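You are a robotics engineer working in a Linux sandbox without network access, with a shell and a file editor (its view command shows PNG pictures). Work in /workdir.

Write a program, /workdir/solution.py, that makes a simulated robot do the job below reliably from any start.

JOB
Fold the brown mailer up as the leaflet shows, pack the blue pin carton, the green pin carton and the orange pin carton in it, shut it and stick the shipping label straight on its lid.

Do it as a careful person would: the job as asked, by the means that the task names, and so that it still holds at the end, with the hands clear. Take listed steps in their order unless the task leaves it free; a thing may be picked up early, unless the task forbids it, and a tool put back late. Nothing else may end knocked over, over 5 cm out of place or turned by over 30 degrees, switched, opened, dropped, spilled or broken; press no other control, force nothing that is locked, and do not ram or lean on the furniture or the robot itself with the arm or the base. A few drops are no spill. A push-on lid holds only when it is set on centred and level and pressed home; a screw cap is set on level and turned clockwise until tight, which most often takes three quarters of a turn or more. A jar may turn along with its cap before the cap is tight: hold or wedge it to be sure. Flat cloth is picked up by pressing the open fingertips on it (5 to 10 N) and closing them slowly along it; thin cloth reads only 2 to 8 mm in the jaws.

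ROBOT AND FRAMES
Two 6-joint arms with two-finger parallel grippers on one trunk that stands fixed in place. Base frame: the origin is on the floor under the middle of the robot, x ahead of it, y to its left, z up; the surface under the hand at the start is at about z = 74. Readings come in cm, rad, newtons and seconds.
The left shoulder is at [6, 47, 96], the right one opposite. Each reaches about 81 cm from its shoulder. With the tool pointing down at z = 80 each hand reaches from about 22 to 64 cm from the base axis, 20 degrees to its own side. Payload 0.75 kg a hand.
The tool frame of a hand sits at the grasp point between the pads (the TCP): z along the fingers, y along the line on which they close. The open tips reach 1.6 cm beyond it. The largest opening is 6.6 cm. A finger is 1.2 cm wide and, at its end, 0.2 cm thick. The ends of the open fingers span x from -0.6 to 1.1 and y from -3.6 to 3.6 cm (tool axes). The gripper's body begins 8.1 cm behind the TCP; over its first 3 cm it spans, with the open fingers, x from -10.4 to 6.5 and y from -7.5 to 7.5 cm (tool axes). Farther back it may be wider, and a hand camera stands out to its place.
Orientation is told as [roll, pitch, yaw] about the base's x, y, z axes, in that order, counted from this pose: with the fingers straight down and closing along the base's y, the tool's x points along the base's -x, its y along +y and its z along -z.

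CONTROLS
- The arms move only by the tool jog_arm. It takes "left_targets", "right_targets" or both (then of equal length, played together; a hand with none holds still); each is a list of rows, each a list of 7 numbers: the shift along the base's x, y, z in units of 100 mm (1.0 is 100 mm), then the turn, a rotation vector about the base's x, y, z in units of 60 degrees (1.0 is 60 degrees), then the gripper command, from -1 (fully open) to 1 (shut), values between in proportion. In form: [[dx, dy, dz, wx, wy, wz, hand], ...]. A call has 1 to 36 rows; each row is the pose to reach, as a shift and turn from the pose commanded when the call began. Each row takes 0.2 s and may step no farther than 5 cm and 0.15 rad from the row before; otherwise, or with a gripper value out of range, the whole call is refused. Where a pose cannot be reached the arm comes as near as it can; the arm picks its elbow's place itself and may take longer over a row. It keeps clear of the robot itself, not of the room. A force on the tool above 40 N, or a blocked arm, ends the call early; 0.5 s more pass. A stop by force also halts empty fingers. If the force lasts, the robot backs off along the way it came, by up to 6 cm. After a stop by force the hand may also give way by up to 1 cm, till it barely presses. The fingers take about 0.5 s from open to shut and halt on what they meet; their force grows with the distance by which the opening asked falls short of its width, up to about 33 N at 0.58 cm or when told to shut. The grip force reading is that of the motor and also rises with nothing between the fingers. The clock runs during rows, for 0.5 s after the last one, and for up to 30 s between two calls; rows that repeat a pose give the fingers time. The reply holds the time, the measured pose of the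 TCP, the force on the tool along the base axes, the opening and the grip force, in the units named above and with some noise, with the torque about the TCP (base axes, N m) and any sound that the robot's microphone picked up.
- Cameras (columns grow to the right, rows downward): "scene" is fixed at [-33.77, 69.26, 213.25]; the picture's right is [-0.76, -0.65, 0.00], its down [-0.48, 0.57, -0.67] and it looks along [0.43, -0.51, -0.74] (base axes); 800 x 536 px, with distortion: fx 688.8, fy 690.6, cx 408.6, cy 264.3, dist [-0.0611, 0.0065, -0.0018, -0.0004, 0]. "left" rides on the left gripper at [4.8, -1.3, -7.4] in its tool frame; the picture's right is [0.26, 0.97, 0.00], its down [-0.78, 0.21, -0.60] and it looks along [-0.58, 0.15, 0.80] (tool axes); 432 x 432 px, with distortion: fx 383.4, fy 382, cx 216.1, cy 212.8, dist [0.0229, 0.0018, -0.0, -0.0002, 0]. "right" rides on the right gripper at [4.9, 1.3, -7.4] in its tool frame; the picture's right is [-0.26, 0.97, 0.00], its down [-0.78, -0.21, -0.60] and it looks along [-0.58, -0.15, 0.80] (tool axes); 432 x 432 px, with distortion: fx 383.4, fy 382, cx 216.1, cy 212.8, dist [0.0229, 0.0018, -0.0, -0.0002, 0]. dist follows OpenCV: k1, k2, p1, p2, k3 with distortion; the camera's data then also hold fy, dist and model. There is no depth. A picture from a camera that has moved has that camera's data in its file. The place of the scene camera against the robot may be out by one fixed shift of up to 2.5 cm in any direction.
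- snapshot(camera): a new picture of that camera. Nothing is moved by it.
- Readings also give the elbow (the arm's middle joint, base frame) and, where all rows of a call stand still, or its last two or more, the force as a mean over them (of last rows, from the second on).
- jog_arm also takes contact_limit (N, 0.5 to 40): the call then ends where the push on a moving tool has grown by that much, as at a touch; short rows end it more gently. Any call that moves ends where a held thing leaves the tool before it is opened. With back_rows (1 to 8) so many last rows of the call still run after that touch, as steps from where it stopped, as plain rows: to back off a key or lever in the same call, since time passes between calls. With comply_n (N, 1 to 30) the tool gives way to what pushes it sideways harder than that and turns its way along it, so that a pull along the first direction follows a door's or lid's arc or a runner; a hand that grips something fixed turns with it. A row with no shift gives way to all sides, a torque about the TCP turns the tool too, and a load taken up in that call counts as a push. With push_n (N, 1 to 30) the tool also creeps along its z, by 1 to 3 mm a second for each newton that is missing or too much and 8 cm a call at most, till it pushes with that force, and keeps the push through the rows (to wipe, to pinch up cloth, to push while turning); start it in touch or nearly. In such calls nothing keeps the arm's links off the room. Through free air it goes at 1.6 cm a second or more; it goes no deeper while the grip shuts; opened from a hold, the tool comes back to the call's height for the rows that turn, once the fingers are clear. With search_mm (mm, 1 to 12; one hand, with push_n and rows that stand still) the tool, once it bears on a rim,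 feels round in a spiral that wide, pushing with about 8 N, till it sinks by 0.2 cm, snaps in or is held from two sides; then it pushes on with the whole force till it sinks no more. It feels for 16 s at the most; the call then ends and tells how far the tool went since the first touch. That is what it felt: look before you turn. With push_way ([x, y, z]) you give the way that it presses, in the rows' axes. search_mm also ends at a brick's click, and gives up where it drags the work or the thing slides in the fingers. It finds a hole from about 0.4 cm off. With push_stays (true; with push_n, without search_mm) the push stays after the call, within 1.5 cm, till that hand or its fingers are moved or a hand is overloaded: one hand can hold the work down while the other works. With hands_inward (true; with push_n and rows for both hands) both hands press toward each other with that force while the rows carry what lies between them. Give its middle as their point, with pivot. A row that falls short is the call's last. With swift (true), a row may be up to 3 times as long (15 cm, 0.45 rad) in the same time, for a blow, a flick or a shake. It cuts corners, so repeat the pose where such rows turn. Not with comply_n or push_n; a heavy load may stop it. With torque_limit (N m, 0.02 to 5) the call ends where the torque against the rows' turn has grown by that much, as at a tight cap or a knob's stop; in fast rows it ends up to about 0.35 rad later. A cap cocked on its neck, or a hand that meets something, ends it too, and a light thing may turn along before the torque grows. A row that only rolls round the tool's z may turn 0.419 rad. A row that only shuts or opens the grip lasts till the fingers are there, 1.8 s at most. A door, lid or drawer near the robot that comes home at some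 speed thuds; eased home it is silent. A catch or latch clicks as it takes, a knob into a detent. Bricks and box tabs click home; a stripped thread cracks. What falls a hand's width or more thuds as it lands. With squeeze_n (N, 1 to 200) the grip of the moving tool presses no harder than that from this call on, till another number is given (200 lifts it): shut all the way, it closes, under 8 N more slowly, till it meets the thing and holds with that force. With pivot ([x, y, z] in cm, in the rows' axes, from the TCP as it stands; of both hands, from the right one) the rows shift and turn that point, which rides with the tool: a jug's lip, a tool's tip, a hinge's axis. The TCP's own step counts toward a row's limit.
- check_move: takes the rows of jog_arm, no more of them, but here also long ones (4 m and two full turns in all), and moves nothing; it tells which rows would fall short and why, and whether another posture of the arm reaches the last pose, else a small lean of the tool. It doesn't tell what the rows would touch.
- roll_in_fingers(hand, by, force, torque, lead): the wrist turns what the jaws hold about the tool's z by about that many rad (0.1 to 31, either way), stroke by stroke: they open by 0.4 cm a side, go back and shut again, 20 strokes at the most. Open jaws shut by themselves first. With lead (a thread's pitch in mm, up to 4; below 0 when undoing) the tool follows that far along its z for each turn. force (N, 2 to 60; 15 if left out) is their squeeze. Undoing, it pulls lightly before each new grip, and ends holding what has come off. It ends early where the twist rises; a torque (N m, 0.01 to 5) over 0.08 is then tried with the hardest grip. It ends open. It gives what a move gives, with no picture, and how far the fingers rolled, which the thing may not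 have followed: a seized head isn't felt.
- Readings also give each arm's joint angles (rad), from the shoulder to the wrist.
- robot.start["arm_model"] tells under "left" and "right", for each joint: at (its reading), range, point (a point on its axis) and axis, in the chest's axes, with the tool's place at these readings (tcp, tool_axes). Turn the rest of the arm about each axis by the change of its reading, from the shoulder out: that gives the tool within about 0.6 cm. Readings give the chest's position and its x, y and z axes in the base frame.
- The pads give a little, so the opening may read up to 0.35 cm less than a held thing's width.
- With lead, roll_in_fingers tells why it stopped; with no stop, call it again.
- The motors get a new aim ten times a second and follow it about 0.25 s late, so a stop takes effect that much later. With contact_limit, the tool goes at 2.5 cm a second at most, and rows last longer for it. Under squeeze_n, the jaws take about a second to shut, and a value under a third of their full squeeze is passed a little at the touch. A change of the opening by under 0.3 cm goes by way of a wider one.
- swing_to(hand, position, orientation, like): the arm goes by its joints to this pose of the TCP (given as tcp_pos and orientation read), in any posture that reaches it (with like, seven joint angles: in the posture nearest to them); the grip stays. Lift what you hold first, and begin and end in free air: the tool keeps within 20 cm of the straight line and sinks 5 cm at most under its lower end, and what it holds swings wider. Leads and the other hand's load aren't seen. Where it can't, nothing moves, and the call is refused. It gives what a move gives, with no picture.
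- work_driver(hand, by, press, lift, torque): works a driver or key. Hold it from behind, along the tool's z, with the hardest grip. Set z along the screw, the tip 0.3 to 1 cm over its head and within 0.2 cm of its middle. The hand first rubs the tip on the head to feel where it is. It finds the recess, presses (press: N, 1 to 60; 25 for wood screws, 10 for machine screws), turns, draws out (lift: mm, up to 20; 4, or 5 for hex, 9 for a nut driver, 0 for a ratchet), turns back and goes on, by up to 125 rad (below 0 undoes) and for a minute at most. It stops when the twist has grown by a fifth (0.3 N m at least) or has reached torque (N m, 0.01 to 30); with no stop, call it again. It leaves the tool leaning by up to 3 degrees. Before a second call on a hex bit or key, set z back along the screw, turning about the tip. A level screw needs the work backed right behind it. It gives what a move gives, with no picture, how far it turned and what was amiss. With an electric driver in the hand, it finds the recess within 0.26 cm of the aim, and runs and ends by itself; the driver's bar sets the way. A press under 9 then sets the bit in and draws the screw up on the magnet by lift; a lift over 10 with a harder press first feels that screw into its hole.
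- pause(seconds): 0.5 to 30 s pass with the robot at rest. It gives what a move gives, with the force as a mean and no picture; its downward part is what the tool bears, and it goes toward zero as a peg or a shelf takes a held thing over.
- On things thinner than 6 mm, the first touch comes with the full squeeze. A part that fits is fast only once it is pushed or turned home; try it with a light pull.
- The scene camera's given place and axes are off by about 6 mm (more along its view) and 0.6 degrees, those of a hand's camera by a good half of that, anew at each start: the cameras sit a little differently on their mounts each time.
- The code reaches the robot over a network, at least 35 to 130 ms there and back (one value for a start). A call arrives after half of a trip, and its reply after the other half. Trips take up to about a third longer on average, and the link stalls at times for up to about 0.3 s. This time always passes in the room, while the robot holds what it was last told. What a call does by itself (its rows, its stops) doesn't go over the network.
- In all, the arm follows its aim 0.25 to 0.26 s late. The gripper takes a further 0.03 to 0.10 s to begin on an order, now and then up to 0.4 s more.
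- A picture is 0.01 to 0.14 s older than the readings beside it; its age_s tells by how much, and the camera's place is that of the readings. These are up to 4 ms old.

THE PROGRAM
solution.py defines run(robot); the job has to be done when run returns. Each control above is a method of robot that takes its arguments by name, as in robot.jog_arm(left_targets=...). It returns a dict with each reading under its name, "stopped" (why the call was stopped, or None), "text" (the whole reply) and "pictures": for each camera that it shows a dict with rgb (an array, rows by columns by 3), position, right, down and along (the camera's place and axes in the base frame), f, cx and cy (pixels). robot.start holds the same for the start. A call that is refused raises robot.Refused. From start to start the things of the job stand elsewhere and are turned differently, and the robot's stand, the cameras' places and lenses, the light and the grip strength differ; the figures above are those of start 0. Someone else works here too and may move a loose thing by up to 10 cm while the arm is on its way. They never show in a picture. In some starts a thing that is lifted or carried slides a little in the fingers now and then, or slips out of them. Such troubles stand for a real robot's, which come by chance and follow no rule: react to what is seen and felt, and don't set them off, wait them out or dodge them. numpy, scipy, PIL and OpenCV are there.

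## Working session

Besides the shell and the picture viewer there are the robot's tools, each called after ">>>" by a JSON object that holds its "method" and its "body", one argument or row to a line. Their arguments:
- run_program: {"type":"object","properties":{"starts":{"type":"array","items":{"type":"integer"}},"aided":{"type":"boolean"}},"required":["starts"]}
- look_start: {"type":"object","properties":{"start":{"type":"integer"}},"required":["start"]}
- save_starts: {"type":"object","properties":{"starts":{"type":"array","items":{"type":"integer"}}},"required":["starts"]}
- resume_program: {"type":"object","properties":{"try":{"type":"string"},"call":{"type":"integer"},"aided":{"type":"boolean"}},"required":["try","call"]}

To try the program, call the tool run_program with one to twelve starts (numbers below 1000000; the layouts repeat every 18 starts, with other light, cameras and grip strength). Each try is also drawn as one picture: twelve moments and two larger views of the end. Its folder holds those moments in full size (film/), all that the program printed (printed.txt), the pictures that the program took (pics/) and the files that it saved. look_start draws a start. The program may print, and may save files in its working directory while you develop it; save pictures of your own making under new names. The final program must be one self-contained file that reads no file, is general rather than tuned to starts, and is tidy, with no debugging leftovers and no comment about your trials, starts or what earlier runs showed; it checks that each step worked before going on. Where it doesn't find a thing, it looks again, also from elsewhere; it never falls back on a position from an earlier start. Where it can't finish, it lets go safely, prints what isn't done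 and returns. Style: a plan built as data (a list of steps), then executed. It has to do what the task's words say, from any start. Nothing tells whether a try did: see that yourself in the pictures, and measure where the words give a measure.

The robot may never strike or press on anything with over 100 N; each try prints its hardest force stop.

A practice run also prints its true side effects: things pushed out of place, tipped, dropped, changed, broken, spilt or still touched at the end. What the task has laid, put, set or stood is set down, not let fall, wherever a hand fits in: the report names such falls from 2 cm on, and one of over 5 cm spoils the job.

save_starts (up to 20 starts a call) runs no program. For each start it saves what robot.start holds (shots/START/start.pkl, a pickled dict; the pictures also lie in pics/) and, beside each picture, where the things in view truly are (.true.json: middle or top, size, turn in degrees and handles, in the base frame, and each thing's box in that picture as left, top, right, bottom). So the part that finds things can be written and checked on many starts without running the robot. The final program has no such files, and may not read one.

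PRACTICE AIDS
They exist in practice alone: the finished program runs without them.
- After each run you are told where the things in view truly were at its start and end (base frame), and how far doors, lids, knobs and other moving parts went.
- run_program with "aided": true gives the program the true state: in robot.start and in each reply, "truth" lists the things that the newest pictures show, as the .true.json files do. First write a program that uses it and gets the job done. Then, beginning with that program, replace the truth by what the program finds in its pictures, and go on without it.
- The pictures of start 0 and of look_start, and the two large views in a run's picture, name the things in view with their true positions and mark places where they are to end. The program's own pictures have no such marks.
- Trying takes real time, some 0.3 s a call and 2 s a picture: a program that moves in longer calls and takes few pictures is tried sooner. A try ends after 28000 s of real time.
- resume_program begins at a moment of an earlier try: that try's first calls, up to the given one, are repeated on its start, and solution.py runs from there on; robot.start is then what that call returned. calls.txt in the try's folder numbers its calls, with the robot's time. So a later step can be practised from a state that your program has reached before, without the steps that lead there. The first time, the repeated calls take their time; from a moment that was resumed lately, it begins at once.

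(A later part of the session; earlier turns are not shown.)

>>> {"method": "run_program", "body": {
  "starts": [90,91,93,95,97,100,102,106],
  "aided": false
}}

```text
start 90: the program ran to its end; ended at 669 s after 393 calls; force stops 0; side effects: none; picture: runs/109_start90/film.png
truly, at the start (base frame, cm): brown mailer middle [32.5, -18.5, 74.1], turned -100.0 degrees; blue pin carton middle [54.3, 12.3, 74.8], turned 23.0 degrees; brown mailer inside top [32.9, -18.6, 74.3], turned -100.0 degrees; green pin carton middle [39.7, 23.6, 74.8], turned -7.0 degrees; orange pin carton middle [59.0, 23.5, 74.8], turned -173.0 degrees; shipping label middle [36.8, -55.5, 81.5], turned -114.0 degrees; brown mailer right lid wing middle [48.4, -34.0, 74.1], turned to 0.0 degrees (shut 90.0, open 0.0); brown mailer right back ear middle [39.2, -33.0, 74.1], turned to 0.0 degrees (shut 90.0, open 0.0); brown mailer lid middle [50.7, -21.8, 74.1], turned to -0.0 degrees (shut 90.0, open 0.0); brown mailer back wall middle [41.7, -20.2, 74.1], turned to -0.0 degrees (shut 90.0, open 0.0); brown mailer right outer wall middle [29.9, -32.8, 74.1], turned to -0.0 degrees (shut 90.0, open 0.0); brown mailer tuck flap middle [59.3, -23.4, 74.1], turned to -0.0 degrees (shut 90.0, open 0.0); brown mailer right wall top middle [29.2, -36.7, 74.1], turned to 0.0 degrees (shut 90.0, open 0.0); brown mailer right inner wall middle [28.5, -40.6, 74.1], turned to 0.0 degrees (shut 90.0, open 0.0); brown mailer left inner wall middle [36.5, 3.5, 74.1], turned to 0.0 degrees (shut 90.0, open 0.0); brown mailer left front ear middle [25.8, -4.1, 74.1], turned to -0.0 degrees (shut 90.0, open 0.0)
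truly, at the end (base frame, cm): shipping label middle [38.5, 2.5, 81.4], turned -94.0 degrees; brown mailer left wall top middle [39.3, 13.2, 81.5], turned to 79.6 degrees (shut 90.0, open 0.0); brown mailer left front ear middle [35.7, 13.5, 77.9], turned to 89.7 degrees (shut 90.0, open 0.0); brown mailer left outer wall middle [39.3, 13.5, 77.8], turned to 89.7 degrees (shut 90.0, open 0.0); brown mailer left inner wall middle [39.2, 12.8, 78.0], turned to 99.7 degrees (shut 90.0, open 0.0); brown mailer right wall top middle [37.5, -7.8, 81.5], turned to 78.9 degrees (shut 90.0, open 0.0); brown mailer left lid wing middle [39.4, 12.0, 78.5], turned to 98.3 degrees (shut 90.0, open 0.0); brown mailer right front ear middle [33.9, -7.5, 77.9], turned to 89.6 degrees (shut 90.0, open 0.0); brown mailer right outer wall middle [37.5, -8.1, 77.8], turned to 89.7 degrees (shut 90.0, open 0.0); brown mailer right inner wall middle [37.5, -7.4, 78.0], turned to 100.5 degrees (shut 90.0, open 0.0); brown mailer lid middle [38.4, 2.7, 81.2], turned to 91.4 degrees (shut 90.0, open 0.0); brown mailer front wall middle [32.3, 3.2, 77.7], turned to 82.9 degrees (shut 90.0, open 0.0); brown mailer tuck flap middle [33.0, 3.1, 77.7], turned to 88.0 degrees (shut 90.0, open 0.0); brown mailer back wall middle [44.0, 2.2, 77.8], turned to 91.0 degrees (shut 90.0, open 0.0); label feeder middle [39.2, -56.6, 77.7], turned -114.0 degrees
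truly, parts that move: brown mailer right lid wing turns from 90 (shut) to 0 (open) degrees: 0 at the start, -1.4 to 172 on the way, 97.9 at the end; brown mailer right back ear turns from 90 (shut) to 0 (open) degrees: 0 at the start, -56.7 to 158.1 on the way, 89.5 at the end; brown mailer lid turns from 90 (shut) to 0 (open) degrees: -0 at the start, -14.7 to 91.4 on the way, 91.4 at the end; brown mailer back wall turns from 90 (shut) to 0 (open) degrees: -0 at the start, -0 to 156.7 on the way, 91 at the end; brown mailer right outer wall turns from 90 (shut) to 0 (open) degrees: -0 at the start, -2.4 to 90.4 on the way, 89.7 at the end; brown mailer tuck flap turns from 90 (shut) to 0 (open) degrees: -0 at the start, -0.4 to 112.7 on the way, 88 at the end; brown mailer right wall top turns from 90 (shut) to 0 (open) degrees: 0 at the start, -3.4 to 87.4 on the way, 78.9 at the end; brown mailer right inner wall turns from 90 (shut) to 0 (open) degrees: 0 at the start, 0 to 135.8 on the way, 100.5 at the end
The mailer is folded, packed, shut and labelled.

start 91: the program ran to its end; ended at 624 s after 363 calls; force stops 0; side effects: none; picture: runs/109_start91/film.png
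truly, at the start (base frame, cm): brown mailer middle [33.9, -4.5, 74.1], turned -116.0 degrees; blue pin carton middle [53.7, 19.5, 74.8], turned -32.0 degrees; brown mailer inside top [34.2, -4.7, 74.3], turned -116.0 degrees; green pin carton middle [44.9, 31.0, 74.8], turned -2.0 degrees; orange pin carton middle [33.7, 45.5, 74.8], turned -48.0 degrees; shipping label middle [36.4, -45.0, 81.5], turned -81.0 degrees; brown mailer back wall middle [42.2, -8.7, 74.1], turned to -0.0 degrees (shut 90.0, open 0.0); brown mailer left inner wall middle [43.8, 15.6, 74.1], turned to 0.0 degrees (shut 90.0, open 0.0); brown mailer left wall top middle [42.1, 12.0, 74.1], turned to 0.0 degrees (shut 90.0, open 0.0); brown mailer left front ear middle [31.4, 11.2, 74.1], turned to -0.0 degrees (shut 90.0, open 0.0); brown mailer front wall middle [25.5, -0.4, 74.1], turned to -0.0 degrees (shut 90.0, open 0.0); brown mailer left outer wall middle [40.3, 8.5, 74.1], turned to -0.0 degrees (shut 90.0, open 0.0); brown mailer right outer wall middle [27.4, -17.5, 74.1], turned to -0.0 degrees (shut 90.0, open 0.0); brown mailer right back ear middle [36.3, -20.2, 74.1], turned to 0.0 degrees (shut 90.0, open 0.0); brown mailer right front ear middle [19.9, -12.1, 74.1], turned to -0.0 degrees (shut 90.0, open 0.0); brown mailer right wall top middle [25.6, -21.1, 74.1], turned to 0.0 degrees (shut 90.0, open 0.0)
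truly, at the end (base frame, cm): shipping label middle [39.6, 1.9, 81.4], turned -99.0 degrees; brown mailer left wall top middle [41.0, 12.6, 81.5], turned to 80.5 degrees (shut 90.0, open 0.0); brown mailer left front ear middle [37.4, 13.2, 77.9], turned to 89.9 degrees (shut 90.0, open 0.0); brown mailer right wall top middle [37.7, -8.1, 81.5], turned to 80.5 degrees (shut 90.0, open 0.0); brown mailer left outer wall middle [41.0, 13.0, 77.8], turned to 89.7 degrees (shut 90.0, open 0.0); brown mailer left inner wall middle [40.9, 12.3, 78.0], turned to 98.8 degrees (shut 90.0, open 0.0); brown mailer left lid wing middle [41.0, 11.6, 78.5], turned to 95.4 degrees (shut 90.0, open 0.0); brown mailer right front ear middle [34.2, -7.6, 77.9], turned to 89.9 degrees (shut 90.0, open 0.0); brown mailer right outer wall middle [37.7, -8.5, 77.8], turned to 89.7 degrees (shut 90.0, open 0.0); brown mailer right inner wall middle [37.8, -7.8, 78.0], turned to 98.9 degrees (shut 90.0, open 0.0); label feeder middle [39.0, -44.6, 77.7], turned -81.0 degrees; brown mailer front wall middle [33.3, 3.2, 77.7], turned to 82.8 degrees (shut 90.0, open 0.0); brown mailer lid middle [39.4, 2.3, 81.2], turned to 91.4 degrees (shut 90.0, open 0.0); brown mailer tuck flap middle [34.0, 3.1, 77.7], turned to 88.1 degrees (shut 90.0, open 0.0); brown mailer back wall middle [44.9, 1.4, 77.8], turned to 91.0 degrees (shut 90.0, open 0.0)
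truly, parts that move: brown mailer back wall turns from 90 (shut) to 0 (open) degrees: -0 at the start, -0 to 159.3 on the way, 91 at the end; brown mailer left inner wall turns from 90 (shut) to 0 (open) degrees: 0 at the start, 0 to 138.9 on the way, 98.8 at the end; brown mailer left wall top turns from 90 (shut) to 0 (open) degrees: 0 at the start, -3.4 to 89 on the way, 80.5 at the end; brown mailer left front ear turns from 90 (shut) to 0 (open) degrees: -0 at the start, -0 to 156.7 on the way, 89.9 at the end; brown mailer front wall turns from 90 (shut) to 0 (open) degrees: -0 at the start, -0.2 to 101.7 on the way, 82.8 at the end; brown mailer left outer wall turns from 90 (shut) to 0 (open) degrees: -0 at the start, -1.4 to 90.4 on the way, 89.7 at the end; brown mailer right outer wall turns from 90 (shut) to 0 (open) degrees: -0 at the start, -2.5 to 90.4 on the way, 89.7 at the end; brown mailer right back ear turns from 90 (shut) to 0 (open) degrees: 0 at the start, -65.5 to 160.6 on the way, 89.5 at the end
The mailer is folded, packed, shut and labelled.

start 93: the program ran to its end; ended at 657 s after 367 calls; force stops 0; side effects: none; picture: runs/109_start93/film.png
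truly, at the start (base frame, cm): brown mailer middle [29.8, -5.0, 74.1], turned -62.0 degrees; blue pin carton middle [35.8, 21.3, 74.8], turned -7.0 degrees; brown mailer inside top [30.1, -4.8, 74.3], turned -62.0 degrees; orange pin carton middle [43.4, 36.1, 74.8], turned 177.0 degrees; shipping label middle [51.3, -38.6, 81.5], turned -57.0 degrees; brown mailer left lid wing middle [40.0, 14.7, 74.1], turned to -0.0 degrees (shut 90.0, open 0.0); brown mailer front wall middle [21.6, -9.4, 74.1], turned to -0.0 degrees (shut 90.0, open 0.0); brown mailer right front ear middle [27.9, -20.8, 74.1], turned to -0.0 degrees (shut 90.0, open 0.0); brown mailer right outer wall middle [36.7, -17.7, 74.1], turned to 0.0 degrees (shut 90.0, open 0.0); brown mailer back wall middle [38.0, -0.5, 74.1], turned to -0.0 degrees (shut 90.0, open 0.0); brown mailer left front ear middle [15.5, 2.1, 74.1], turned to -0.0 degrees (shut 90.0, open 0.0); brown mailer right wall top middle [38.6, -21.2, 74.1], turned to 0.0 degrees (shut 90.0, open 0.0); brown mailer right back ear middle [44.0, -12.1, 74.1], turned to 0.0 degrees (shut 90.0, open 0.0); brown mailer left back ear middle [31.6, 10.8, 74.1], turned to 0.0 degrees (shut 90.0, open 0.0); brown mailer left outer wall middle [22.9, 7.8, 74.1], turned to -0.0 degrees (shut 90.0, open 0.0); brown mailer tuck flap middle [53.7, 8.0, 74.2], turned to -0.0 degrees (shut 90.0, open 0.0)
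truly, at the end (base frame, cm): shipping label middle [39.1, 1.8, 81.4], turned -90.0 degrees; brown mailer left wall top middle [39.3, 12.7, 81.5], turned to 80.1 degrees (shut 90.0, open 0.0); brown mailer left front ear middle [35.7, 12.8, 77.9], turned to 89.6 degrees (shut 90.0, open 0.0); brown mailer left outer wall middle [39.3, 13.0, 77.8], turned to 89.7 degrees (shut 90.0, open 0.0); brown mailer left inner wall middle [39.2, 12.3, 78.0], turned to 99.2 degrees (shut 90.0, open 0.0); brown mailer left lid wing middle [39.4, 11.6, 78.5], turned to 95.2 degrees (shut 90.0, open 0.0); brown mailer right wall top middle [38.5, -8.3, 81.5], turned to 80.2 degrees (shut 90.0, open 0.0); brown mailer right front ear middle [35.0, -8.2, 77.9], turned to 89.6 degrees (shut 90.0, open 0.0); brown mailer right outer wall middle [38.5, -8.6, 77.8], turned to 89.7 degrees (shut 90.0, open 0.0); brown mailer right inner wall middle [38.5, -7.9, 78.0], turned to 99.1 degrees (shut 90.0, open 0.0); brown mailer lid middle [38.9, 2.2, 81.2], turned to 91.4 degrees (shut 90.0, open 0.0); brown mailer front wall middle [32.8, 2.4, 77.7], turned to 82.9 degrees (shut 90.0, open 0.0); brown mailer tuck flap middle [33.5, 2.4, 77.7], turned to 88.1 degrees (shut 90.0, open 0.0); label feeder middle [53.5, -37.2, 77.7], turned -57.0 degrees; brown mailer back wall middle [44.5, 2.0, 77.8], turned to 91.0 degrees (shut 90.0, open 0.0)
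truly, parts that move: brown mailer left lid wing turns from 90 (shut) to 0 (open) degrees: -0 at the start, -4.6 to 172 on the way, 95.2 at the end; brown mailer front wall turns from 90 (shut) to 0 (open) degrees: -0 at the start, -0.3 to 101.9 on the way, 82.9 at the end; brown mailer right front ear turns from 90 (shut) to 0 (open) degrees: -0 at the start, -0 to 157.5 on the way, 89.6 at the end; brown mailer right outer wall turns from 90 (shut) to 0 (open) degrees: 0 at the start, -2.1 to 90.4 on the way, 89.7 at the end; brown mailer back wall turns from 90 (shut) to 0 (open) degrees: -0 at the start, -0 to 160.2 on the way, 91 at the end; brown mailer left front ear turns from 90 (shut) to 0 (open) degrees: -0 at the start, -0 to 155.6 on the way, 89.6 at the end; brown mailer right wall top turns from 90 (shut) to 0 (open) degrees: 0 at the start, -3.6 to 91.7 on the way, 80.2 at the end; brown mailer right back ear turns from 90 (shut) to 0 (open) degrees: 0 at the start, -69.4 to 159.1 on the way, 89.5 at the end
The mailer is folded, packed, shut and labelled.

start 95: the program ran to its end; ended at 670 s after 391 calls; force stops 0; side effects: none; picture: runs/109_start95/film.png
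truly, at the start (base frame, cm): brown mailer middle [30.0, -4.6, 74.1], turned -74.0 degrees; blue pin carton middle [40.6, 30.5, 74.8], turned -8.0 degrees; brown mailer inside top [30.4, -4.5, 74.3], turned -74.0 degrees; green pin carton middle [33.8, 37.0, 74.8], turned 3.0 degrees; orange pin carton middle [42.5, 49.4, 74.8], turned -54.0 degrees; shipping label middle [45.7, -34.4, 81.5], turned -85.0 degrees; brown mailer back wall middle [39.0, -2.1, 74.1], turned to -0.0 degrees (shut 90.0, open 0.0); brown mailer right back ear middle [42.3, -14.7, 74.1], turned to 0.0 degrees (shut 90.0, open 0.0); brown mailer right outer wall middle [33.9, -18.6, 74.1], turned to -0.0 degrees (shut 90.0, open 0.0); brown mailer front wall middle [21.1, -7.1, 74.1], turned to -0.0 degrees (shut 90.0, open 0.0); brown mailer lid middle [47.8, 0.4, 74.1], turned to -0.0 degrees (shut 90.0, open 0.0); brown mailer right wall top middle [35.0, -22.4, 74.1], turned to 0.0 degrees (shut 90.0, open 0.0); brown mailer right front ear middle [24.7, -19.6, 74.1], turned to -0.0 degrees (shut 90.0, open 0.0); brown mailer left back ear middle [35.3, 10.4, 74.1], turned to 0.0 degrees (shut 90.0, open 0.0); brown mailer right lid wing middle [51.0, -11.6, 74.1], turned to 0.0 degrees (shut 90.0, open 0.0); brown mailer left outer wall middle [26.1, 9.4, 74.1], turned to -0.0 degrees (shut 90.0, open 0.0)
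truly, at the end (base frame, cm): brown mailer middle [41.9, 1.5, 74.1], turned -97.0 degrees; green pin carton middle [40.7, 1.6, 75.1], turned -97.0 degrees; shipping label middle [45.7, -34.4, 81.5], turned -85.0 degrees; brown mailer left wall top middle [43.2, 11.9, 81.5], turned to 80.3 degrees (shut 90.0, open 0.0); brown mailer left lid wing middle [42.6, 10.8, 82.1], turned to 97.3 degrees (shut 90.0, open 0.0); brown mailer left front ear middle [39.6, 12.3, 78.0], turned to 89.9 degrees (shut 90.0, open 0.0); brown mailer right wall top middle [40.7, -8.9, 81.5], turned to 80.7 degrees (shut 90.0, open 0.0); brown mailer right lid wing middle [40.5, -7.7, 82.1], turned to 97.6 degrees (shut 90.0, open 0.0); brown mailer tuck flap middle [35.8, 2.2, 89.4], turned to -6.0 degrees (shut 90.0, open 0.0); brown mailer right front ear middle [37.1, -8.5, 78.0], turned to 89.9 degrees (shut 90.0, open 0.0); brown mailer left outer wall middle [43.2, 12.3, 77.8], turned to 89.7 degrees (shut 90.0, open 0.0); brown mailer left inner wall middle [43.1, 11.6, 78.0], turned to 99.0 degrees (shut 90.0, open 0.0); brown mailer right outer wall middle [40.7, -9.3, 77.8], turned to 89.7 degrees (shut 90.0, open 0.0); label feeder middle [48.3, -34.2, 77.7], turned -85.0 degrees; brown mailer lid middle [43.0, 1.4, 84.4], turned to 57.3 degrees (shut 90.0, open 0.0); brown mailer front wall middle [35.9, 2.2, 77.7], turned to 82.6 degrees (shut 90.0, open 0.0)
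truly, parts that move: brown mailer back wall turns from 90 (shut) to 0 (open) degrees: -0 at the start, -0 to 156.8 on the way, 90.8 at the end; brown mailer right back ear turns from 90 (shut) to 0 (open) degrees: 0 at the start, -58.1 to 160 on the way, 89.5 at the end; brown mailer right outer wall turns from 90 (shut) to 0 (open) degrees: -0 at the start, -1.1 to 90.4 on the way, 89.7 at the end; brown mailer front wall turns from 90 (shut) to 0 (open) degrees: -0 at the start, -0 to 102.8 on the way, 82.6 at the end; brown mailer lid turns from 90 (shut) to 0 (open) degrees: -0 at the start, -11.8 to 94.2 on the way, 57.3 at the end; brown mailer right wall top turns from 90 (shut) to 0 (open) degrees: 0 at the start, -3.6 to 94.3 on the way, 80.7 at the end; brown mailer right front ear turns from 90 (shut) to 0 (open) degrees: -0 at the start, -0 to 156.3 on the way, 89.9 at the end; brown mailer left back ear turns from 90 (shut) to 0 (open) degrees: 0 at the start, -58.1 to 164.5 on the way, 89.5 at the end
start back: the back crease stands at 13 degrees
shut lid: the tuck flap has missed the tray
shut lid: the lid crease stands at 53 degrees
shut lid: the lid crease stands at 56 degrees
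shut lid: the lid crease stands at 57 degrees
Not done: shut the lid; lay the label on the lid; stick the label down

start 97: the program ran to its end; ended at 614 s after 350 calls; force stops 0; side effects: none; picture: runs/109_start97/film.png
truly, at the start (base frame, cm): brown mailer middle [34.5, -1.0, 74.1], turned -88.0 degrees; blue pin carton middle [51.0, 28.6, 74.8], turned -180.0 degrees; brown mailer inside top [34.9, -1.0, 74.3], turned -88.0 degrees; green pin carton middle [52.8, 21.8, 74.8], turned -9.0 degrees; orange pin carton middle [55.2, 35.8, 74.8], turned -17.0 degrees; shipping label middle [43.1, -52.7, 81.5], turned -108.0 degrees; brown mailer left inner wall middle [33.7, 21.4, 74.1], turned to 0.0 degrees (shut 90.0, open 0.0); brown mailer left wall top middle [33.8, 17.5, 74.1], turned to 0.0 degrees (shut 90.0, open 0.0); brown mailer right outer wall middle [35.1, -15.5, 74.1], turned to -0.0 degrees (shut 90.0, open 0.0); brown mailer left outer wall middle [34.0, 13.5, 74.1], turned to -0.0 degrees (shut 90.0, open 0.0); brown mailer right front ear middle [25.8, -14.4, 74.1], turned to -0.0 degrees (shut 90.0, open 0.0); brown mailer front wall middle [25.2, -1.4, 74.1], turned to -0.0 degrees (shut 90.0, open 0.0); brown mailer left back ear middle [43.2, 12.3, 74.1], turned to 0.0 degrees (shut 90.0, open 0.0); brown mailer right back ear middle [44.2, -13.7, 74.1], turned to 0.0 degrees (shut 90.0, open 0.0); brown mailer right wall top middle [35.2, -19.5, 74.1], turned to 0.0 degrees (shut 90.0, open 0.0); brown mailer back wall middle [43.8, -0.7, 74.1], turned to -0.0 degrees (shut 90.0, open 0.0)
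truly, at the end (base frame, cm): shipping label middle [38.1, 2.0, 81.4], turned -89.0 degrees; brown mailer left wall top middle [38.0, 12.8, 81.5], turned to 80.7 degrees (shut 90.0, open 0.0); brown mailer left front ear middle [34.4, 12.8, 77.9], turned to 89.6 degrees (shut 90.0, open 0.0); brown mailer left outer wall middle [38.0, 13.1, 77.8], turned to 89.7 degrees (shut 90.0, open 0.0); brown mailer left inner wall middle [38.0, 12.4, 78.0], turned to 98.6 degrees (shut 90.0, open 0.0); brown mailer left lid wing middle [38.2, 11.6, 78.5], turned to 96.9 degrees (shut 90.0, open 0.0); brown mailer right wall top middle [37.7, -8.3, 81.5], turned to 80.6 degrees (shut 90.0, open 0.0); brown mailer right front ear middle [34.1, -8.2, 77.9], turned to 89.6 degrees (shut 90.0, open 0.0); brown mailer right outer wall middle [37.7, -8.6, 77.8], turned to 89.7 degrees (shut 90.0, open 0.0); brown mailer right inner wall middle [37.7, -7.9, 78.0], turned to 98.7 degrees (shut 90.0, open 0.0); brown mailer lid middle [37.9, 2.2, 81.2], turned to 91.4 degrees (shut 90.0, open 0.0); brown mailer front wall middle [31.7, 2.3, 77.7], turned to 83.0 degrees (shut 90.0, open 0.0); brown mailer tuck flap middle [32.4, 2.3, 77.7], turned to 88.1 degrees (shut 90.0, open 0.0); brown mailer back wall middle [43.4, 2.2, 77.8], turned to 91.0 degrees (shut 90.0, open 0.0); label feeder middle [45.6, -53.5, 77.7], turned -108.0 degrees
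truly, parts that move: brown mailer left inner wall turns from 90 (shut) to 0 (open) degrees: 0 at the start, 0 to 138.1 on the way, 98.6 at the end; brown mailer left wall top turns from 90 (shut) to 0 (open) degrees: 0 at the start, -3.7 to 90.5 on the way, 80.7 at the end; brown mailer right outer wall turns from 90 (shut) to 0 (open) degrees: -0 at the start, -2.4 to 90.4 on the way, 89.7 at the end; brown mailer left outer wall turns from 90 (shut) to 0 (open) degrees: -0 at the start, -1.1 to 90.4 on the way, 89.7 at the end; brown mailer right front ear turns from 90 (shut) to 0 (open) degrees: -0 at the start, -0 to 156.8 on the way, 89.6 at the end; brown mailer front wall turns from 90 (shut) to 0 (open) degrees: -0 at the start, -0.8 to 101.5 on the way, 83 at the end; brown mailer left back ear turns from 90 (shut) to 0 (open) degrees: 0 at the start, -66.8 to 162.3 on the way, 89.5 at the end; brown mailer right back ear turns from 90 (shut) to 0 (open) degrees: 0 at the start, -66.8 to 157 on the way, 89.5 at the end
The mailer is folded, packed, shut and labelled.

start 100: the program ran to its end; ended at 623 s after 356 calls; force stops 0; side effects: none; picture: runs/109_start100/film.png
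truly, at the start (base frame, cm): brown mailer middle [34.1, -7.0, 74.1], turned -72.0 degrees; blue pin carton middle [54.7, 21.0, 74.8], turned -43.0 degrees; brown mailer inside top [34.4, -6.8, 74.3], turned -72.0 degrees; green pin carton middle [33.3, 28.4, 74.8], turned 25.0 degrees; orange pin carton middle [40.0, 44.4, 74.8], turned 114.0 degrees; shipping label middle [35.7, -43.1, 81.5], turned -113.0 degrees; brown mailer front wall middle [25.2, -9.8, 74.1], turned to -0.0 degrees (shut 90.0, open 0.0); brown mailer back wall middle [42.9, -4.1, 74.1], turned to -0.0 degrees (shut 90.0, open 0.0); brown mailer right outer wall middle [38.5, -20.8, 74.1], turned to -0.0 degrees (shut 90.0, open 0.0); brown mailer left outer wall middle [29.6, 6.8, 74.1], turned to -0.0 degrees (shut 90.0, open 0.0); brown mailer right front ear middle [29.3, -22.2, 74.1], turned to -0.0 degrees (shut 90.0, open 0.0); brown mailer right back ear middle [46.8, -16.6, 74.1], turned to 0.0 degrees (shut 90.0, open 0.0); brown mailer left front ear middle [21.4, 2.6, 74.1], turned to -0.0 degrees (shut 90.0, open 0.0); brown mailer left back ear middle [38.8, 8.2, 74.1], turned to 0.0 degrees (shut 90.0, open 0.0); brown mailer right wall top middle [39.7, -24.6, 74.1], turned to 0.0 degrees (shut 90.0, open 0.0); brown mailer lid middle [51.6, -1.3, 74.1], turned to -0.0 degrees (shut 90.0, open 0.0)
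truly, at the end (base frame, cm): shipping label middle [39.7, 1.3, 81.4], turned -96.0 degrees; brown mailer left wall top middle [40.8, 12.1, 81.5], turned to 79.9 degrees (shut 90.0, open 0.0); brown mailer left front ear middle [37.3, 12.5, 78.0], turned to 89.9 degrees (shut 90.0, open 0.0); brown mailer right wall top middle [38.3, -8.8, 81.5], turned to 79.9 degrees (shut 90.0, open 0.0); brown mailer left outer wall middle [40.9, 12.5, 77.8], turned to 89.7 degrees (shut 90.0, open 0.0); brown mailer left inner wall middle [40.8, 11.7, 78.0], turned to 99.5 degrees (shut 90.0, open 0.0); brown mailer left lid wing middle [40.9, 11.0, 78.5], turned to 97.0 degrees (shut 90.0, open 0.0); brown mailer right front ear middle [34.7, -8.3, 78.0], turned to 89.9 degrees (shut 90.0, open 0.0); brown mailer right outer wall middle [38.2, -9.1, 77.8], turned to 89.7 degrees (shut 90.0, open 0.0); brown mailer right inner wall middle [38.3, -8.4, 78.0], turned to 99.4 degrees (shut 90.0, open 0.0); label feeder middle [38.0, -44.1, 77.7], turned -113.0 degrees; brown mailer front wall middle [33.5, 2.4, 77.7], turned to 82.8 degrees (shut 90.0, open 0.0); brown mailer lid middle [39.6, 1.7, 81.2], turned to 91.6 degrees (shut 90.0, open 0.0); brown mailer tuck flap middle [34.2, 2.3, 77.7], turned to 87.9 degrees (shut 90.0, open 0.0); brown mailer back wall middle [45.1, 1.0, 77.8], turned to 90.9 degrees (shut 90.0, open 0.0)
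truly, parts that move: brown mailer front wall turns from 90 (shut) to 0 (open) degrees: -0 at the start, -0.1 to 102.2 on the way, 82.8 at the end; brown mailer back wall turns from 90 (shut) to 0 (open) degrees: -0 at the start, -0 to 157.3 on the way, 90.9 at the end; brown mailer right outer wall turns from 90 (shut) to 0 (open) degrees: -0 at the start, -1.9 to 90.4 on the way, 89.7 at the end; brown mailer left outer wall turns from 90 (shut) to 0 (open) degrees: -0 at the start, -1.1 to 90.4 on the way, 89.7 at the end; brown mailer right front ear turns from 90 (shut) to 0 (open) degrees: -0 at the start, -0 to 156.5 on the way, 89.9 at the end; brown mailer right back ear turns from 90 (shut) to 0 (open) degrees: 0 at the start, -58.9 to 157.7 on the way, 89.5 at the end; brown mailer left front ear turns from 90 (shut) to 0 (open) degrees: -0 at the start, -0 to 154.3 on the way, 89.9 at the end; brown mailer left back ear turns from 90 (shut) to 0 (open) degrees: 0 at the start, -58.9 to 165.1 on the way, 89.5 at the end
The mailer is folded, packed, shut and labelled.

start 102: the program ran to its end; ended at 667 s after 389 calls; force stops 1, the hardest at 41 N; side effects: none; picture: runs/109_start102/film.png
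truly, at the start (base frame, cm): brown mailer middle [29.1, -18.3, 74.1], turned -120.0 degrees; blue pin carton middle [31.7, 16.6, 74.8], turned 175.0 degrees; brown mailer inside top [29.5, -18.5, 74.3], turned -120.0 degrees; green pin carton middle [36.1, 23.2, 74.8], turned -6.0 degrees; orange pin carton middle [38.7, 31.1, 74.8], turned 174.0 degrees; shipping label middle [45.0, -49.7, 81.5], turned -93.0 degrees; brown mailer back wall middle [37.2, -23.0, 74.1], turned to -0.0 degrees (shut 90.0, open 0.0); brown mailer left inner wall middle [40.2, 1.1, 74.1], turned to 0.0 degrees (shut 90.0, open 0.0); brown mailer left back ear middle [43.5, -11.6, 74.1], turned to 0.0 degrees (shut 90.0, open 0.0); brown mailer left wall top middle [38.3, -2.3, 74.1], turned to 0.0 degrees (shut 90.0, open 0.0); brown mailer left front ear middle [27.6, -2.5, 74.1], turned to -0.0 degrees (shut 90.0, open 0.0); brown mailer lid middle [45.1, -27.5, 74.1], turned to -0.0 degrees (shut 90.0, open 0.0); brown mailer left outer wall middle [36.3, -5.8, 74.1], turned to -0.0 degrees (shut 90.0, open 0.0); brown mailer left lid wing middle [51.2, -16.7, 74.1], turned to 0.0 degrees (shut 90.0, open 0.0); brown mailer front wall middle [21.1, -13.7, 74.1], turned to -0.0 degrees (shut 90.0, open 0.0); brown mailer right back ear middle [30.6, -34.2, 74.1], turned to 0.0 degrees (shut 90.0, open 0.0)
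truly, at the end (base frame, cm): shipping label middle [39.8, 1.5, 81.4], turned -96.0 degrees; brown mailer left wall top middle [40.5, 11.8, 81.5], turned to 81.0 degrees (shut 90.0, open 0.0); brown mailer right wall top middle [38.5, -9.1, 81.5], turned to 81.6 degrees (shut 90.0, open 0.0); brown mailer left front ear middle [37.0, 12.2, 77.9], turned to 89.9 degrees (shut 90.0, open 0.0); brown mailer left outer wall middle [40.5, 12.2, 77.8], turned to 89.7 degrees (shut 90.0, open 0.0); brown mailer right front ear middle [34.9, -8.7, 77.9], turned to 89.9 degrees (shut 90.0, open 0.0); brown mailer left inner wall middle [40.5, 11.5, 78.0], turned to 98.4 degrees (shut 90.0, open 0.0); brown mailer left lid wing middle [40.6, 10.7, 78.5], turned to 95.7 degrees (shut 90.0, open 0.0); brown mailer right outer wall middle [38.5, -9.4, 77.8], turned to 89.7 degrees (shut 90.0, open 0.0); brown mailer right inner wall middle [38.5, -8.7, 78.0], turned to 97.8 degrees (shut 90.0, open 0.0); brown mailer lid middle [39.5, 1.4, 81.2], turned to 91.4 degrees (shut 90.0, open 0.0); brown mailer front wall middle [33.4, 1.9, 77.7], turned to 82.9 degrees (shut 90.0, open 0.0); brown mailer tuck flap middle [34.1, 1.9, 77.7], turned to 88.1 degrees (shut 90.0, open 0.0); brown mailer back wall middle [45.1, 0.8, 77.8], turned to 91.0 degrees (shut 90.0, open 0.0); label feeder middle [47.6, -49.8, 77.7], turned -93.0 degrees
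truly, parts that move: brown mailer back wall turns from 90 (shut) to 0 (open) degrees: -0 at the start, -0 to 158.9 on the way, 91 at the end; brown mailer left inner wall turns from 90 (shut) to 0 (open) degrees: 0 at the start, 0 to 137.1 on the way, 98.4 at the end; brown mailer left back ear turns from 90 (shut) to 0 (open) degrees: 0 at the start, -64 to 167.6 on the way, 89.5 at the end; brown mailer left wall top turns from 90 (shut) to 0 (open) degrees: 0 at the start, -3.5 to 89.5 on the way, 81 at the end; brown mailer left front ear turns from 90 (shut) to 0 (open) degrees: -0 at the start, -0 to 156.2 on the way, 89.9 at the end; brown mailer lid turns from 90 (shut) to 0 (open) degrees: -0 at the start, -11.3 to 91.4 on the way, 91.4 at the end; brown mailer left outer wall turns from 90 (shut) to 0 (open) degrees: -0 at the start, -1 to 90.4 on the way, 89.7 at the end; brown mailer left lid wing turns from 90 (shut) to 0 (open) degrees: 0 at the start, -5.9 to 172 on the way, 95.7 at the end
make room: the arms were stopped: stopped in row 11 (left hand): the force on the tool passed its limit at 41 N (the readings are from after the stop); the commanded pose is now the measured one
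The mailer is folded, packed, shut and labelled.

start 106: the program ran to its end; ended at 614 s after 352 calls; force stops 0; side effects: none; picture: runs/109_start106/film.png
truly, at the start (base frame, cm): brown mailer middle [32.1, -2.0, 74.1], turned -96.0 degrees; blue pin carton middle [48.9, 25.5, 74.8], turned -17.0 degrees; brown mailer inside top [32.5, -2.0, 74.3], turned -96.0 degrees; green pin carton middle [46.5, 33.0, 74.8], turned 6.0 degrees; orange pin carton middle [60.3, 40.0, 74.8], turned 111.0 degrees; shipping label middle [48.9, -43.1, 81.5], turned -59.0 degrees; brown mailer left inner wall middle [34.5, 20.3, 74.1], turned to 0.0 degrees (shut 90.0, open 0.0); brown mailer left wall top middle [34.1, 16.4, 74.1], turned to 0.0 degrees (shut 90.0, open 0.0); brown mailer back wall middle [41.4, -3.0, 74.1], turned to -0.0 degrees (shut 90.0, open 0.0); brown mailer left outer wall middle [33.7, 12.4, 74.1], turned to -0.0 degrees (shut 90.0, open 0.0); brown mailer right back ear middle [39.8, -15.9, 74.1], turned to 0.0 degrees (shut 90.0, open 0.0); brown mailer right outer wall middle [30.6, -16.4, 74.1], turned to -0.0 degrees (shut 90.0, open 0.0); brown mailer left back ear middle [42.6, 10.0, 74.1], turned to 0.0 degrees (shut 90.0, open 0.0); brown mailer front wall middle [22.9, -1.0, 74.1], turned to -0.0 degrees (shut 90.0, open 0.0); brown mailer right wall top middle [30.1, -20.4, 74.1], turned to 0.0 degrees (shut 90.0, open 0.0); brown mailer left front ear middle [24.4, 11.9, 74.1], turned to -0.0 degrees (shut 90.0, open 0.0)
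truly, at the end (base frame, cm): shipping label middle [38.6, 2.4, 81.4], turned -91.0 degrees; brown mailer left wall top middle [38.9, 13.4, 81.5], turned to 78.9 degrees (shut 90.0, open 0.0); brown mailer left front ear middle [35.3, 13.6, 78.0], turned to 89.8 degrees (shut 90.0, open 0.0); brown mailer left outer wall middle [38.9, 13.7, 77.8], turned to 89.7 degrees (shut 90.0, open 0.0); brown mailer left inner wall middle [38.9, 13.0, 78.0], turned to 100.4 degrees (shut 90.0, open 0.0); brown mailer left lid wing middle [39.1, 12.3, 78.5], turned to 96.7 degrees (shut 90.0, open 0.0); brown mailer right wall top middle [37.8, -7.6, 81.5], turned to 78.4 degrees (shut 90.0, open 0.0); brown mailer right front ear middle [34.3, -7.4, 78.0], turned to 89.7 degrees (shut 90.0, open 0.0); brown mailer right outer wall middle [37.8, -7.9, 77.8], turned to 89.7 degrees (shut 90.0, open 0.0); brown mailer right inner wall middle [37.9, -7.2, 78.0], turned to 100.9 degrees (shut 90.0, open 0.0); brown mailer lid middle [38.4, 2.9, 81.2], turned to 91.7 degrees (shut 90.0, open 0.0); brown mailer front wall middle [32.3, 3.2, 77.7], turned to 82.8 degrees (shut 90.0, open 0.0); brown mailer tuck flap middle [33.0, 3.2, 77.7], turned to 87.8 degrees (shut 90.0, open 0.0); brown mailer back wall middle [44.0, 2.6, 77.8], turned to 90.7 degrees (shut 90.0, open 0.0); label feeder middle [51.1, -41.8, 77.7], turned -59.0 degrees
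truly, parts that move: brown mailer left inner wall turns from 90 (shut) to 0 (open) degrees: 0 at the start, 0 to 134.7 on the way, 100.4 at the end; brown mailer left wall top turns from 90 (shut) to 0 (open) degrees: 0 at the start, -3.5 to 94.5 on the way, 78.9 at the end; brown mailer back wall turns from 90 (shut) to 0 (open) degrees: -0 at the start, -0 to 157 on the way, 90.7 at the end; brown mailer left outer wall turns from 90 (shut) to 0 (open) degrees: -0 at the start, -0.2 to 90.4 on the way, 89.7 at the end; brown mailer right back ear turns from 90 (shut) to 0 (open) degrees: 0 at the start, -57.7 to 158.5 on the way, 89.5 at the end; brown mailer right outer wall turns from 90 (shut) to 0 (open) degrees: -0 at the start, -2.2 to 90.4 on the way, 89.7 at the end; brown mailer left back ear turns from 90 (shut) to 0 (open) degrees: 0 at the start, -57.7 to 165.8 on the way, 89.5 at the end; brown mailer front wall turns from 90 (shut) to 0 (open) degrees: -0 at the start, -0.4 to 101.8 on the way, 82.8 at the end
The mailer is folded, packed, shut and labelled.
```

```bash
cd /workdir; ls runs/109_start95 runs/109_start95/pics | head -150; tail -75 runs/109_start95/calls.txt | cut -c1-200
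```

```text
runs/109_start95:
calls.txt
film
film.png
pics
printed.txt
solution.py

runs/109_start95/pics:
000_left.json
000_left.png
000_right.json
000_right.png
000_scene.json
000_scene.png
002_left.json
002_left.png
003_right.json
003_right.png
005_left.json
005_left.png
006_right.json
006_right.png
009_left.json
009_left.png
010_right.json
010_right.png
012_left.json
012_left.png
013_right.json
013_right.png
015_left.json
015_left.png
016_right.json
016_right.png
019_left.json
019_left.png
020_right.json
020_right.png
022_left.json
022_left.png
023_right.json
023_right.png
026_left.json
026_left.png
027_right.json
027_right.png
029_left.json
029_left.png
030_right.json
030_right.png
033_left.json
033_left.png
035_left.json
035_left.png
042_left.json
042_left.png
045_left.json
045_left.png
054_left.json
054_left.png
055_right.json
055_right.png
068_left.json
068_left.png
069_right.json
069_right.png
089_left.json
089_left.png
090_right.json
090_right.png
102_left.json
102_left.png
107_left.json
107_left.png
110_left.json
110_left.png
111_right.json
111_right.png
114_left.json
114_left.png
115_right.json
115_right.png
126_left.json
126_left.png
141_left.json
141_left.png
155_right.json
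155_right.png
161_right.json
161_right.png
170_right.json
170_right.png
178_right.json
178_right.png
186_right.json
186_right.png
191_right.json
191_right.png
223_right.json
223_right.png
229_right.json
229_right.png
233_left.json
233_left.png
238_left.json
238_left.png
246_left.json
246_left.png
254_left.json
254_left.png
262_left.json
262_left.png
293_left.json
293_left.png
298_left.json
298_left.png
301_left.json
301_left.png
303_left.json
303_left.png
311_left.json
311_left.png
313_left.json
313_left.png
315_left.json
315_left.png
317_left.json
317_left.png
326_left.json
326_left.png
328_left.json
328_left.png
330_left.json
330_left.png
332_left.json
332_left.png
340_left.json
340_left.png
342_left.json
342_left.png
351_left.json
351_left.png
352_right.json
352_right.png
358_left.json
358_left.png
359_right.json
359_right.png
370_left.json
317 545.2 s jog_arm
318 546.9 s jog_arm
319 548.1 s jog_arm
320 549.7 s pause
321 551.0 s jog_arm
322 553.8 s jog_arm
323 556.5 s jog_arm
324 559.7 s jog_arm
325 559.8 s snapshot
326 559.9 s snapshot
327 562.4 s jog_arm
328 564.0 s jog_arm
329 567.0 s jog_arm
330 567.1 s snapshot
331 568.5 s jog_arm
332 570.2 s jog_arm
333 570.3 s snapshot
334 573.7 s jog_arm
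335 574.7 s jog_arm
336 576.2 s jog_arm
337 577.8 s jog_arm
338 577.9 s snapshot
339 578.0 s snapshot
340 580.1 s jog_arm
341 581.8 s jog_arm
342 582.6 s jog_arm
343 585.1 s jog_arm
344 585.2 s snapshot
345 587.7 s jog_arm
346 587.8 s snapshot
347 590.5 s jog_arm
348 598.2 s jog_arm
349 600.8 s jog_arm
350 604.2 s jog_arm
351 604.3 s snapshot
352 604.4 s snapshot
353 606.0 s jog_arm
354 607.4 s jog_arm
355 608.6 s jog_arm
356 608.7 s snapshot
357 608.8 s snapshot
358 610.6 s jog_arm
359 612.2 s jog_arm
360 613.0 s jog_arm
361 615.8 s jog_arm
362 615.9 s snapshot
363 618.4 s jog_arm
364 618.5 s snapshot
365 620.7 s jog_arm
366 628.4 s jog_arm
367 631.0 s jog_arm
368 634.5 s jog_arm
369 634.5 s snapshot
370 634.6 s snapshot
371 636.2 s jog_arm
372 637.6 s jog_arm
373 638.9 s jog_arm
374 638.9 s snapshot
375 639.0 s snapshot
376 640.9 s jog_arm
377 642.5 s jog_arm
378 643.3 s jog_arm
379 646.1 s jog_arm
380 646.2 s snapshot
381 648.7 s jog_arm
382 648.8 s snapshot
383 651.0 s jog_arm
384 658.7 s jog_arm
385 661.4 s jog_arm
386 665.0 s jog_arm
387 665.1 s snapshot
388 665.2 s snapshot
389 666.8 s jog_arm
390 668.2 s jog_arm
391 670.3 s jog_arm
```

```bash
cd /workdir; grep -n "def " dev/job.py; 
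```

```text
24:    def __init__(self, robot):
31:    def aimed(self, point, R, spot=TIP):
34:    def toward(self, vector):
37:    def on_panel(self, name, folds):
40:    def view(self, hand, eye, target, down):
45:    def snapshot(self, hand):
50:    def photograph(self, **views):
54:    def sight(self, hand, eye, target, down):
62:    def look(self, hands, sight='tray', expected=None):
74:    def locate(self, pictures, expected, tolerance, *elsewhere):
89:    def require(self, crease, low, high=180):
93:    def has_card(self, hand):
96:    def require_card(self, *hands):
102:def blend(x, table):
106:def aside(hand):
110:def touch_down(job, width, **poses):
124:def press(job, force, width, **poses):
129:def lift_off(job, *hands, rise=8.0):
133:def bear_down(job, hand, force):
143:def survey(job):
168:def seek(job, hand, name, size, known, height):
182:def find_carton(job, colour):
186:def find_label(job):
190:def carton_holds(leans):
195:def handy(T):
199:def carton_carry(now, spot):
208:def carton_line(T):
212:def plan_parking(job):
221:    def margin(distances, T):
224:    def good(T):
227:    def apart(A, B):
232:    def place(colours, taken):
249:def grasp_carton(job, colour, hold):
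263:def require_carton(job):
268:def make_room(job):
294:def blank_hold(job, hand, goal):
304:def place_blank(job):
322:def flap_angle(job, hand):
326:def squeeze_flaps(job):
331:    def finger(hand, a, out=0.0, up=0.0, thrust=0.0, down=0.0):
340:    def firm():
368:def pinch_flaps(job, hands, u, lean):
370:    def path(hand):
383:def drop_flap(job, hand):
389:def tilted(tray, angle):
395:def start_back(job, angle=60):
404:    def at(hand, a):
415:def behind_back(job, hand, a, r=20.0, v=7.0, off=0.7):
423:def crease_back(job):
444:def wall_grip(tray, hand, a, r=5.0, lean=10.0, v=8.0):
452:def catch_front(job, tilt=47):
476:def take_front(job):
488:def upright(job, gain, limit):
494:def shift_tray(job, x, y, force):
509:def release_wall(job):
516:def take_wall(job, hand):
534:def fold_ear(job, hand, wall):
538:    def finger(a, up=0.0):
553:def raise_side(job, hand):
557:    def grip(outer, flap, r, lean=12, width=0.0):
569:def square_walls(job, hand):
593:def caliper(job, hand, bend, width=None, out=0.0, up=0.0, steeper=0.0):
603:def astride(job, hand, lean, slack=0.0, down=0.0, reach=1.3, up=0.0):
612:def roll_side(job, hand):
636:def bear_on(job, hand, stages):
646:def flatten_top(job, hand):
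650:    def backing(swing, up, down=0.0, thrust=4.0):
655:    def pressing(swing, tilt, down, thrust):
668:def lock_side(job, hand):
690:def in_tray(job, colour):
696:def stack_carton(job, colour):
706:    def spot(u, v, z):
716:def pack_carton(job):
728:def fold_tuck(job):
732:    def grip(lid, a, back=0.0):
748:def start_wings(job):
752:    def grip(hand, a, back=0.0, by=ZERO):
767:def fold_wings(job):
772:    def vee(hand, a, lid, clear=0.0, off=0.15, r=3.3):
796:def held_tuck(job, lid):
805:def shut_lid(job):
810:    def spot(name, lid, tuck, u, off):
813:    def vee(lid, tuck, off=0.0, r=3.8, tighter=0.0):
819:    def on_lid(lid, off=0.0, force=0.0):
842:def label_grip(label, azimuth=75, elevation=25, back=0.0):
848:def take_label(job):
861:def lid_middle(job):
865:def label_on_lid(job):
877:def require_label(job):
884:def lay_label(job):
903:def bring_label(job):
909:def stick_label(job):
913:    def dab(u, width, up, force=0.0):
929:def side_steps(hand):
966:def recover(job):
975:def look_again(job):
980:def stand_clear(job):
984:def attempt(job, action, *args):
993:def carry_out(job, plan):
1010:def run(robot):
```

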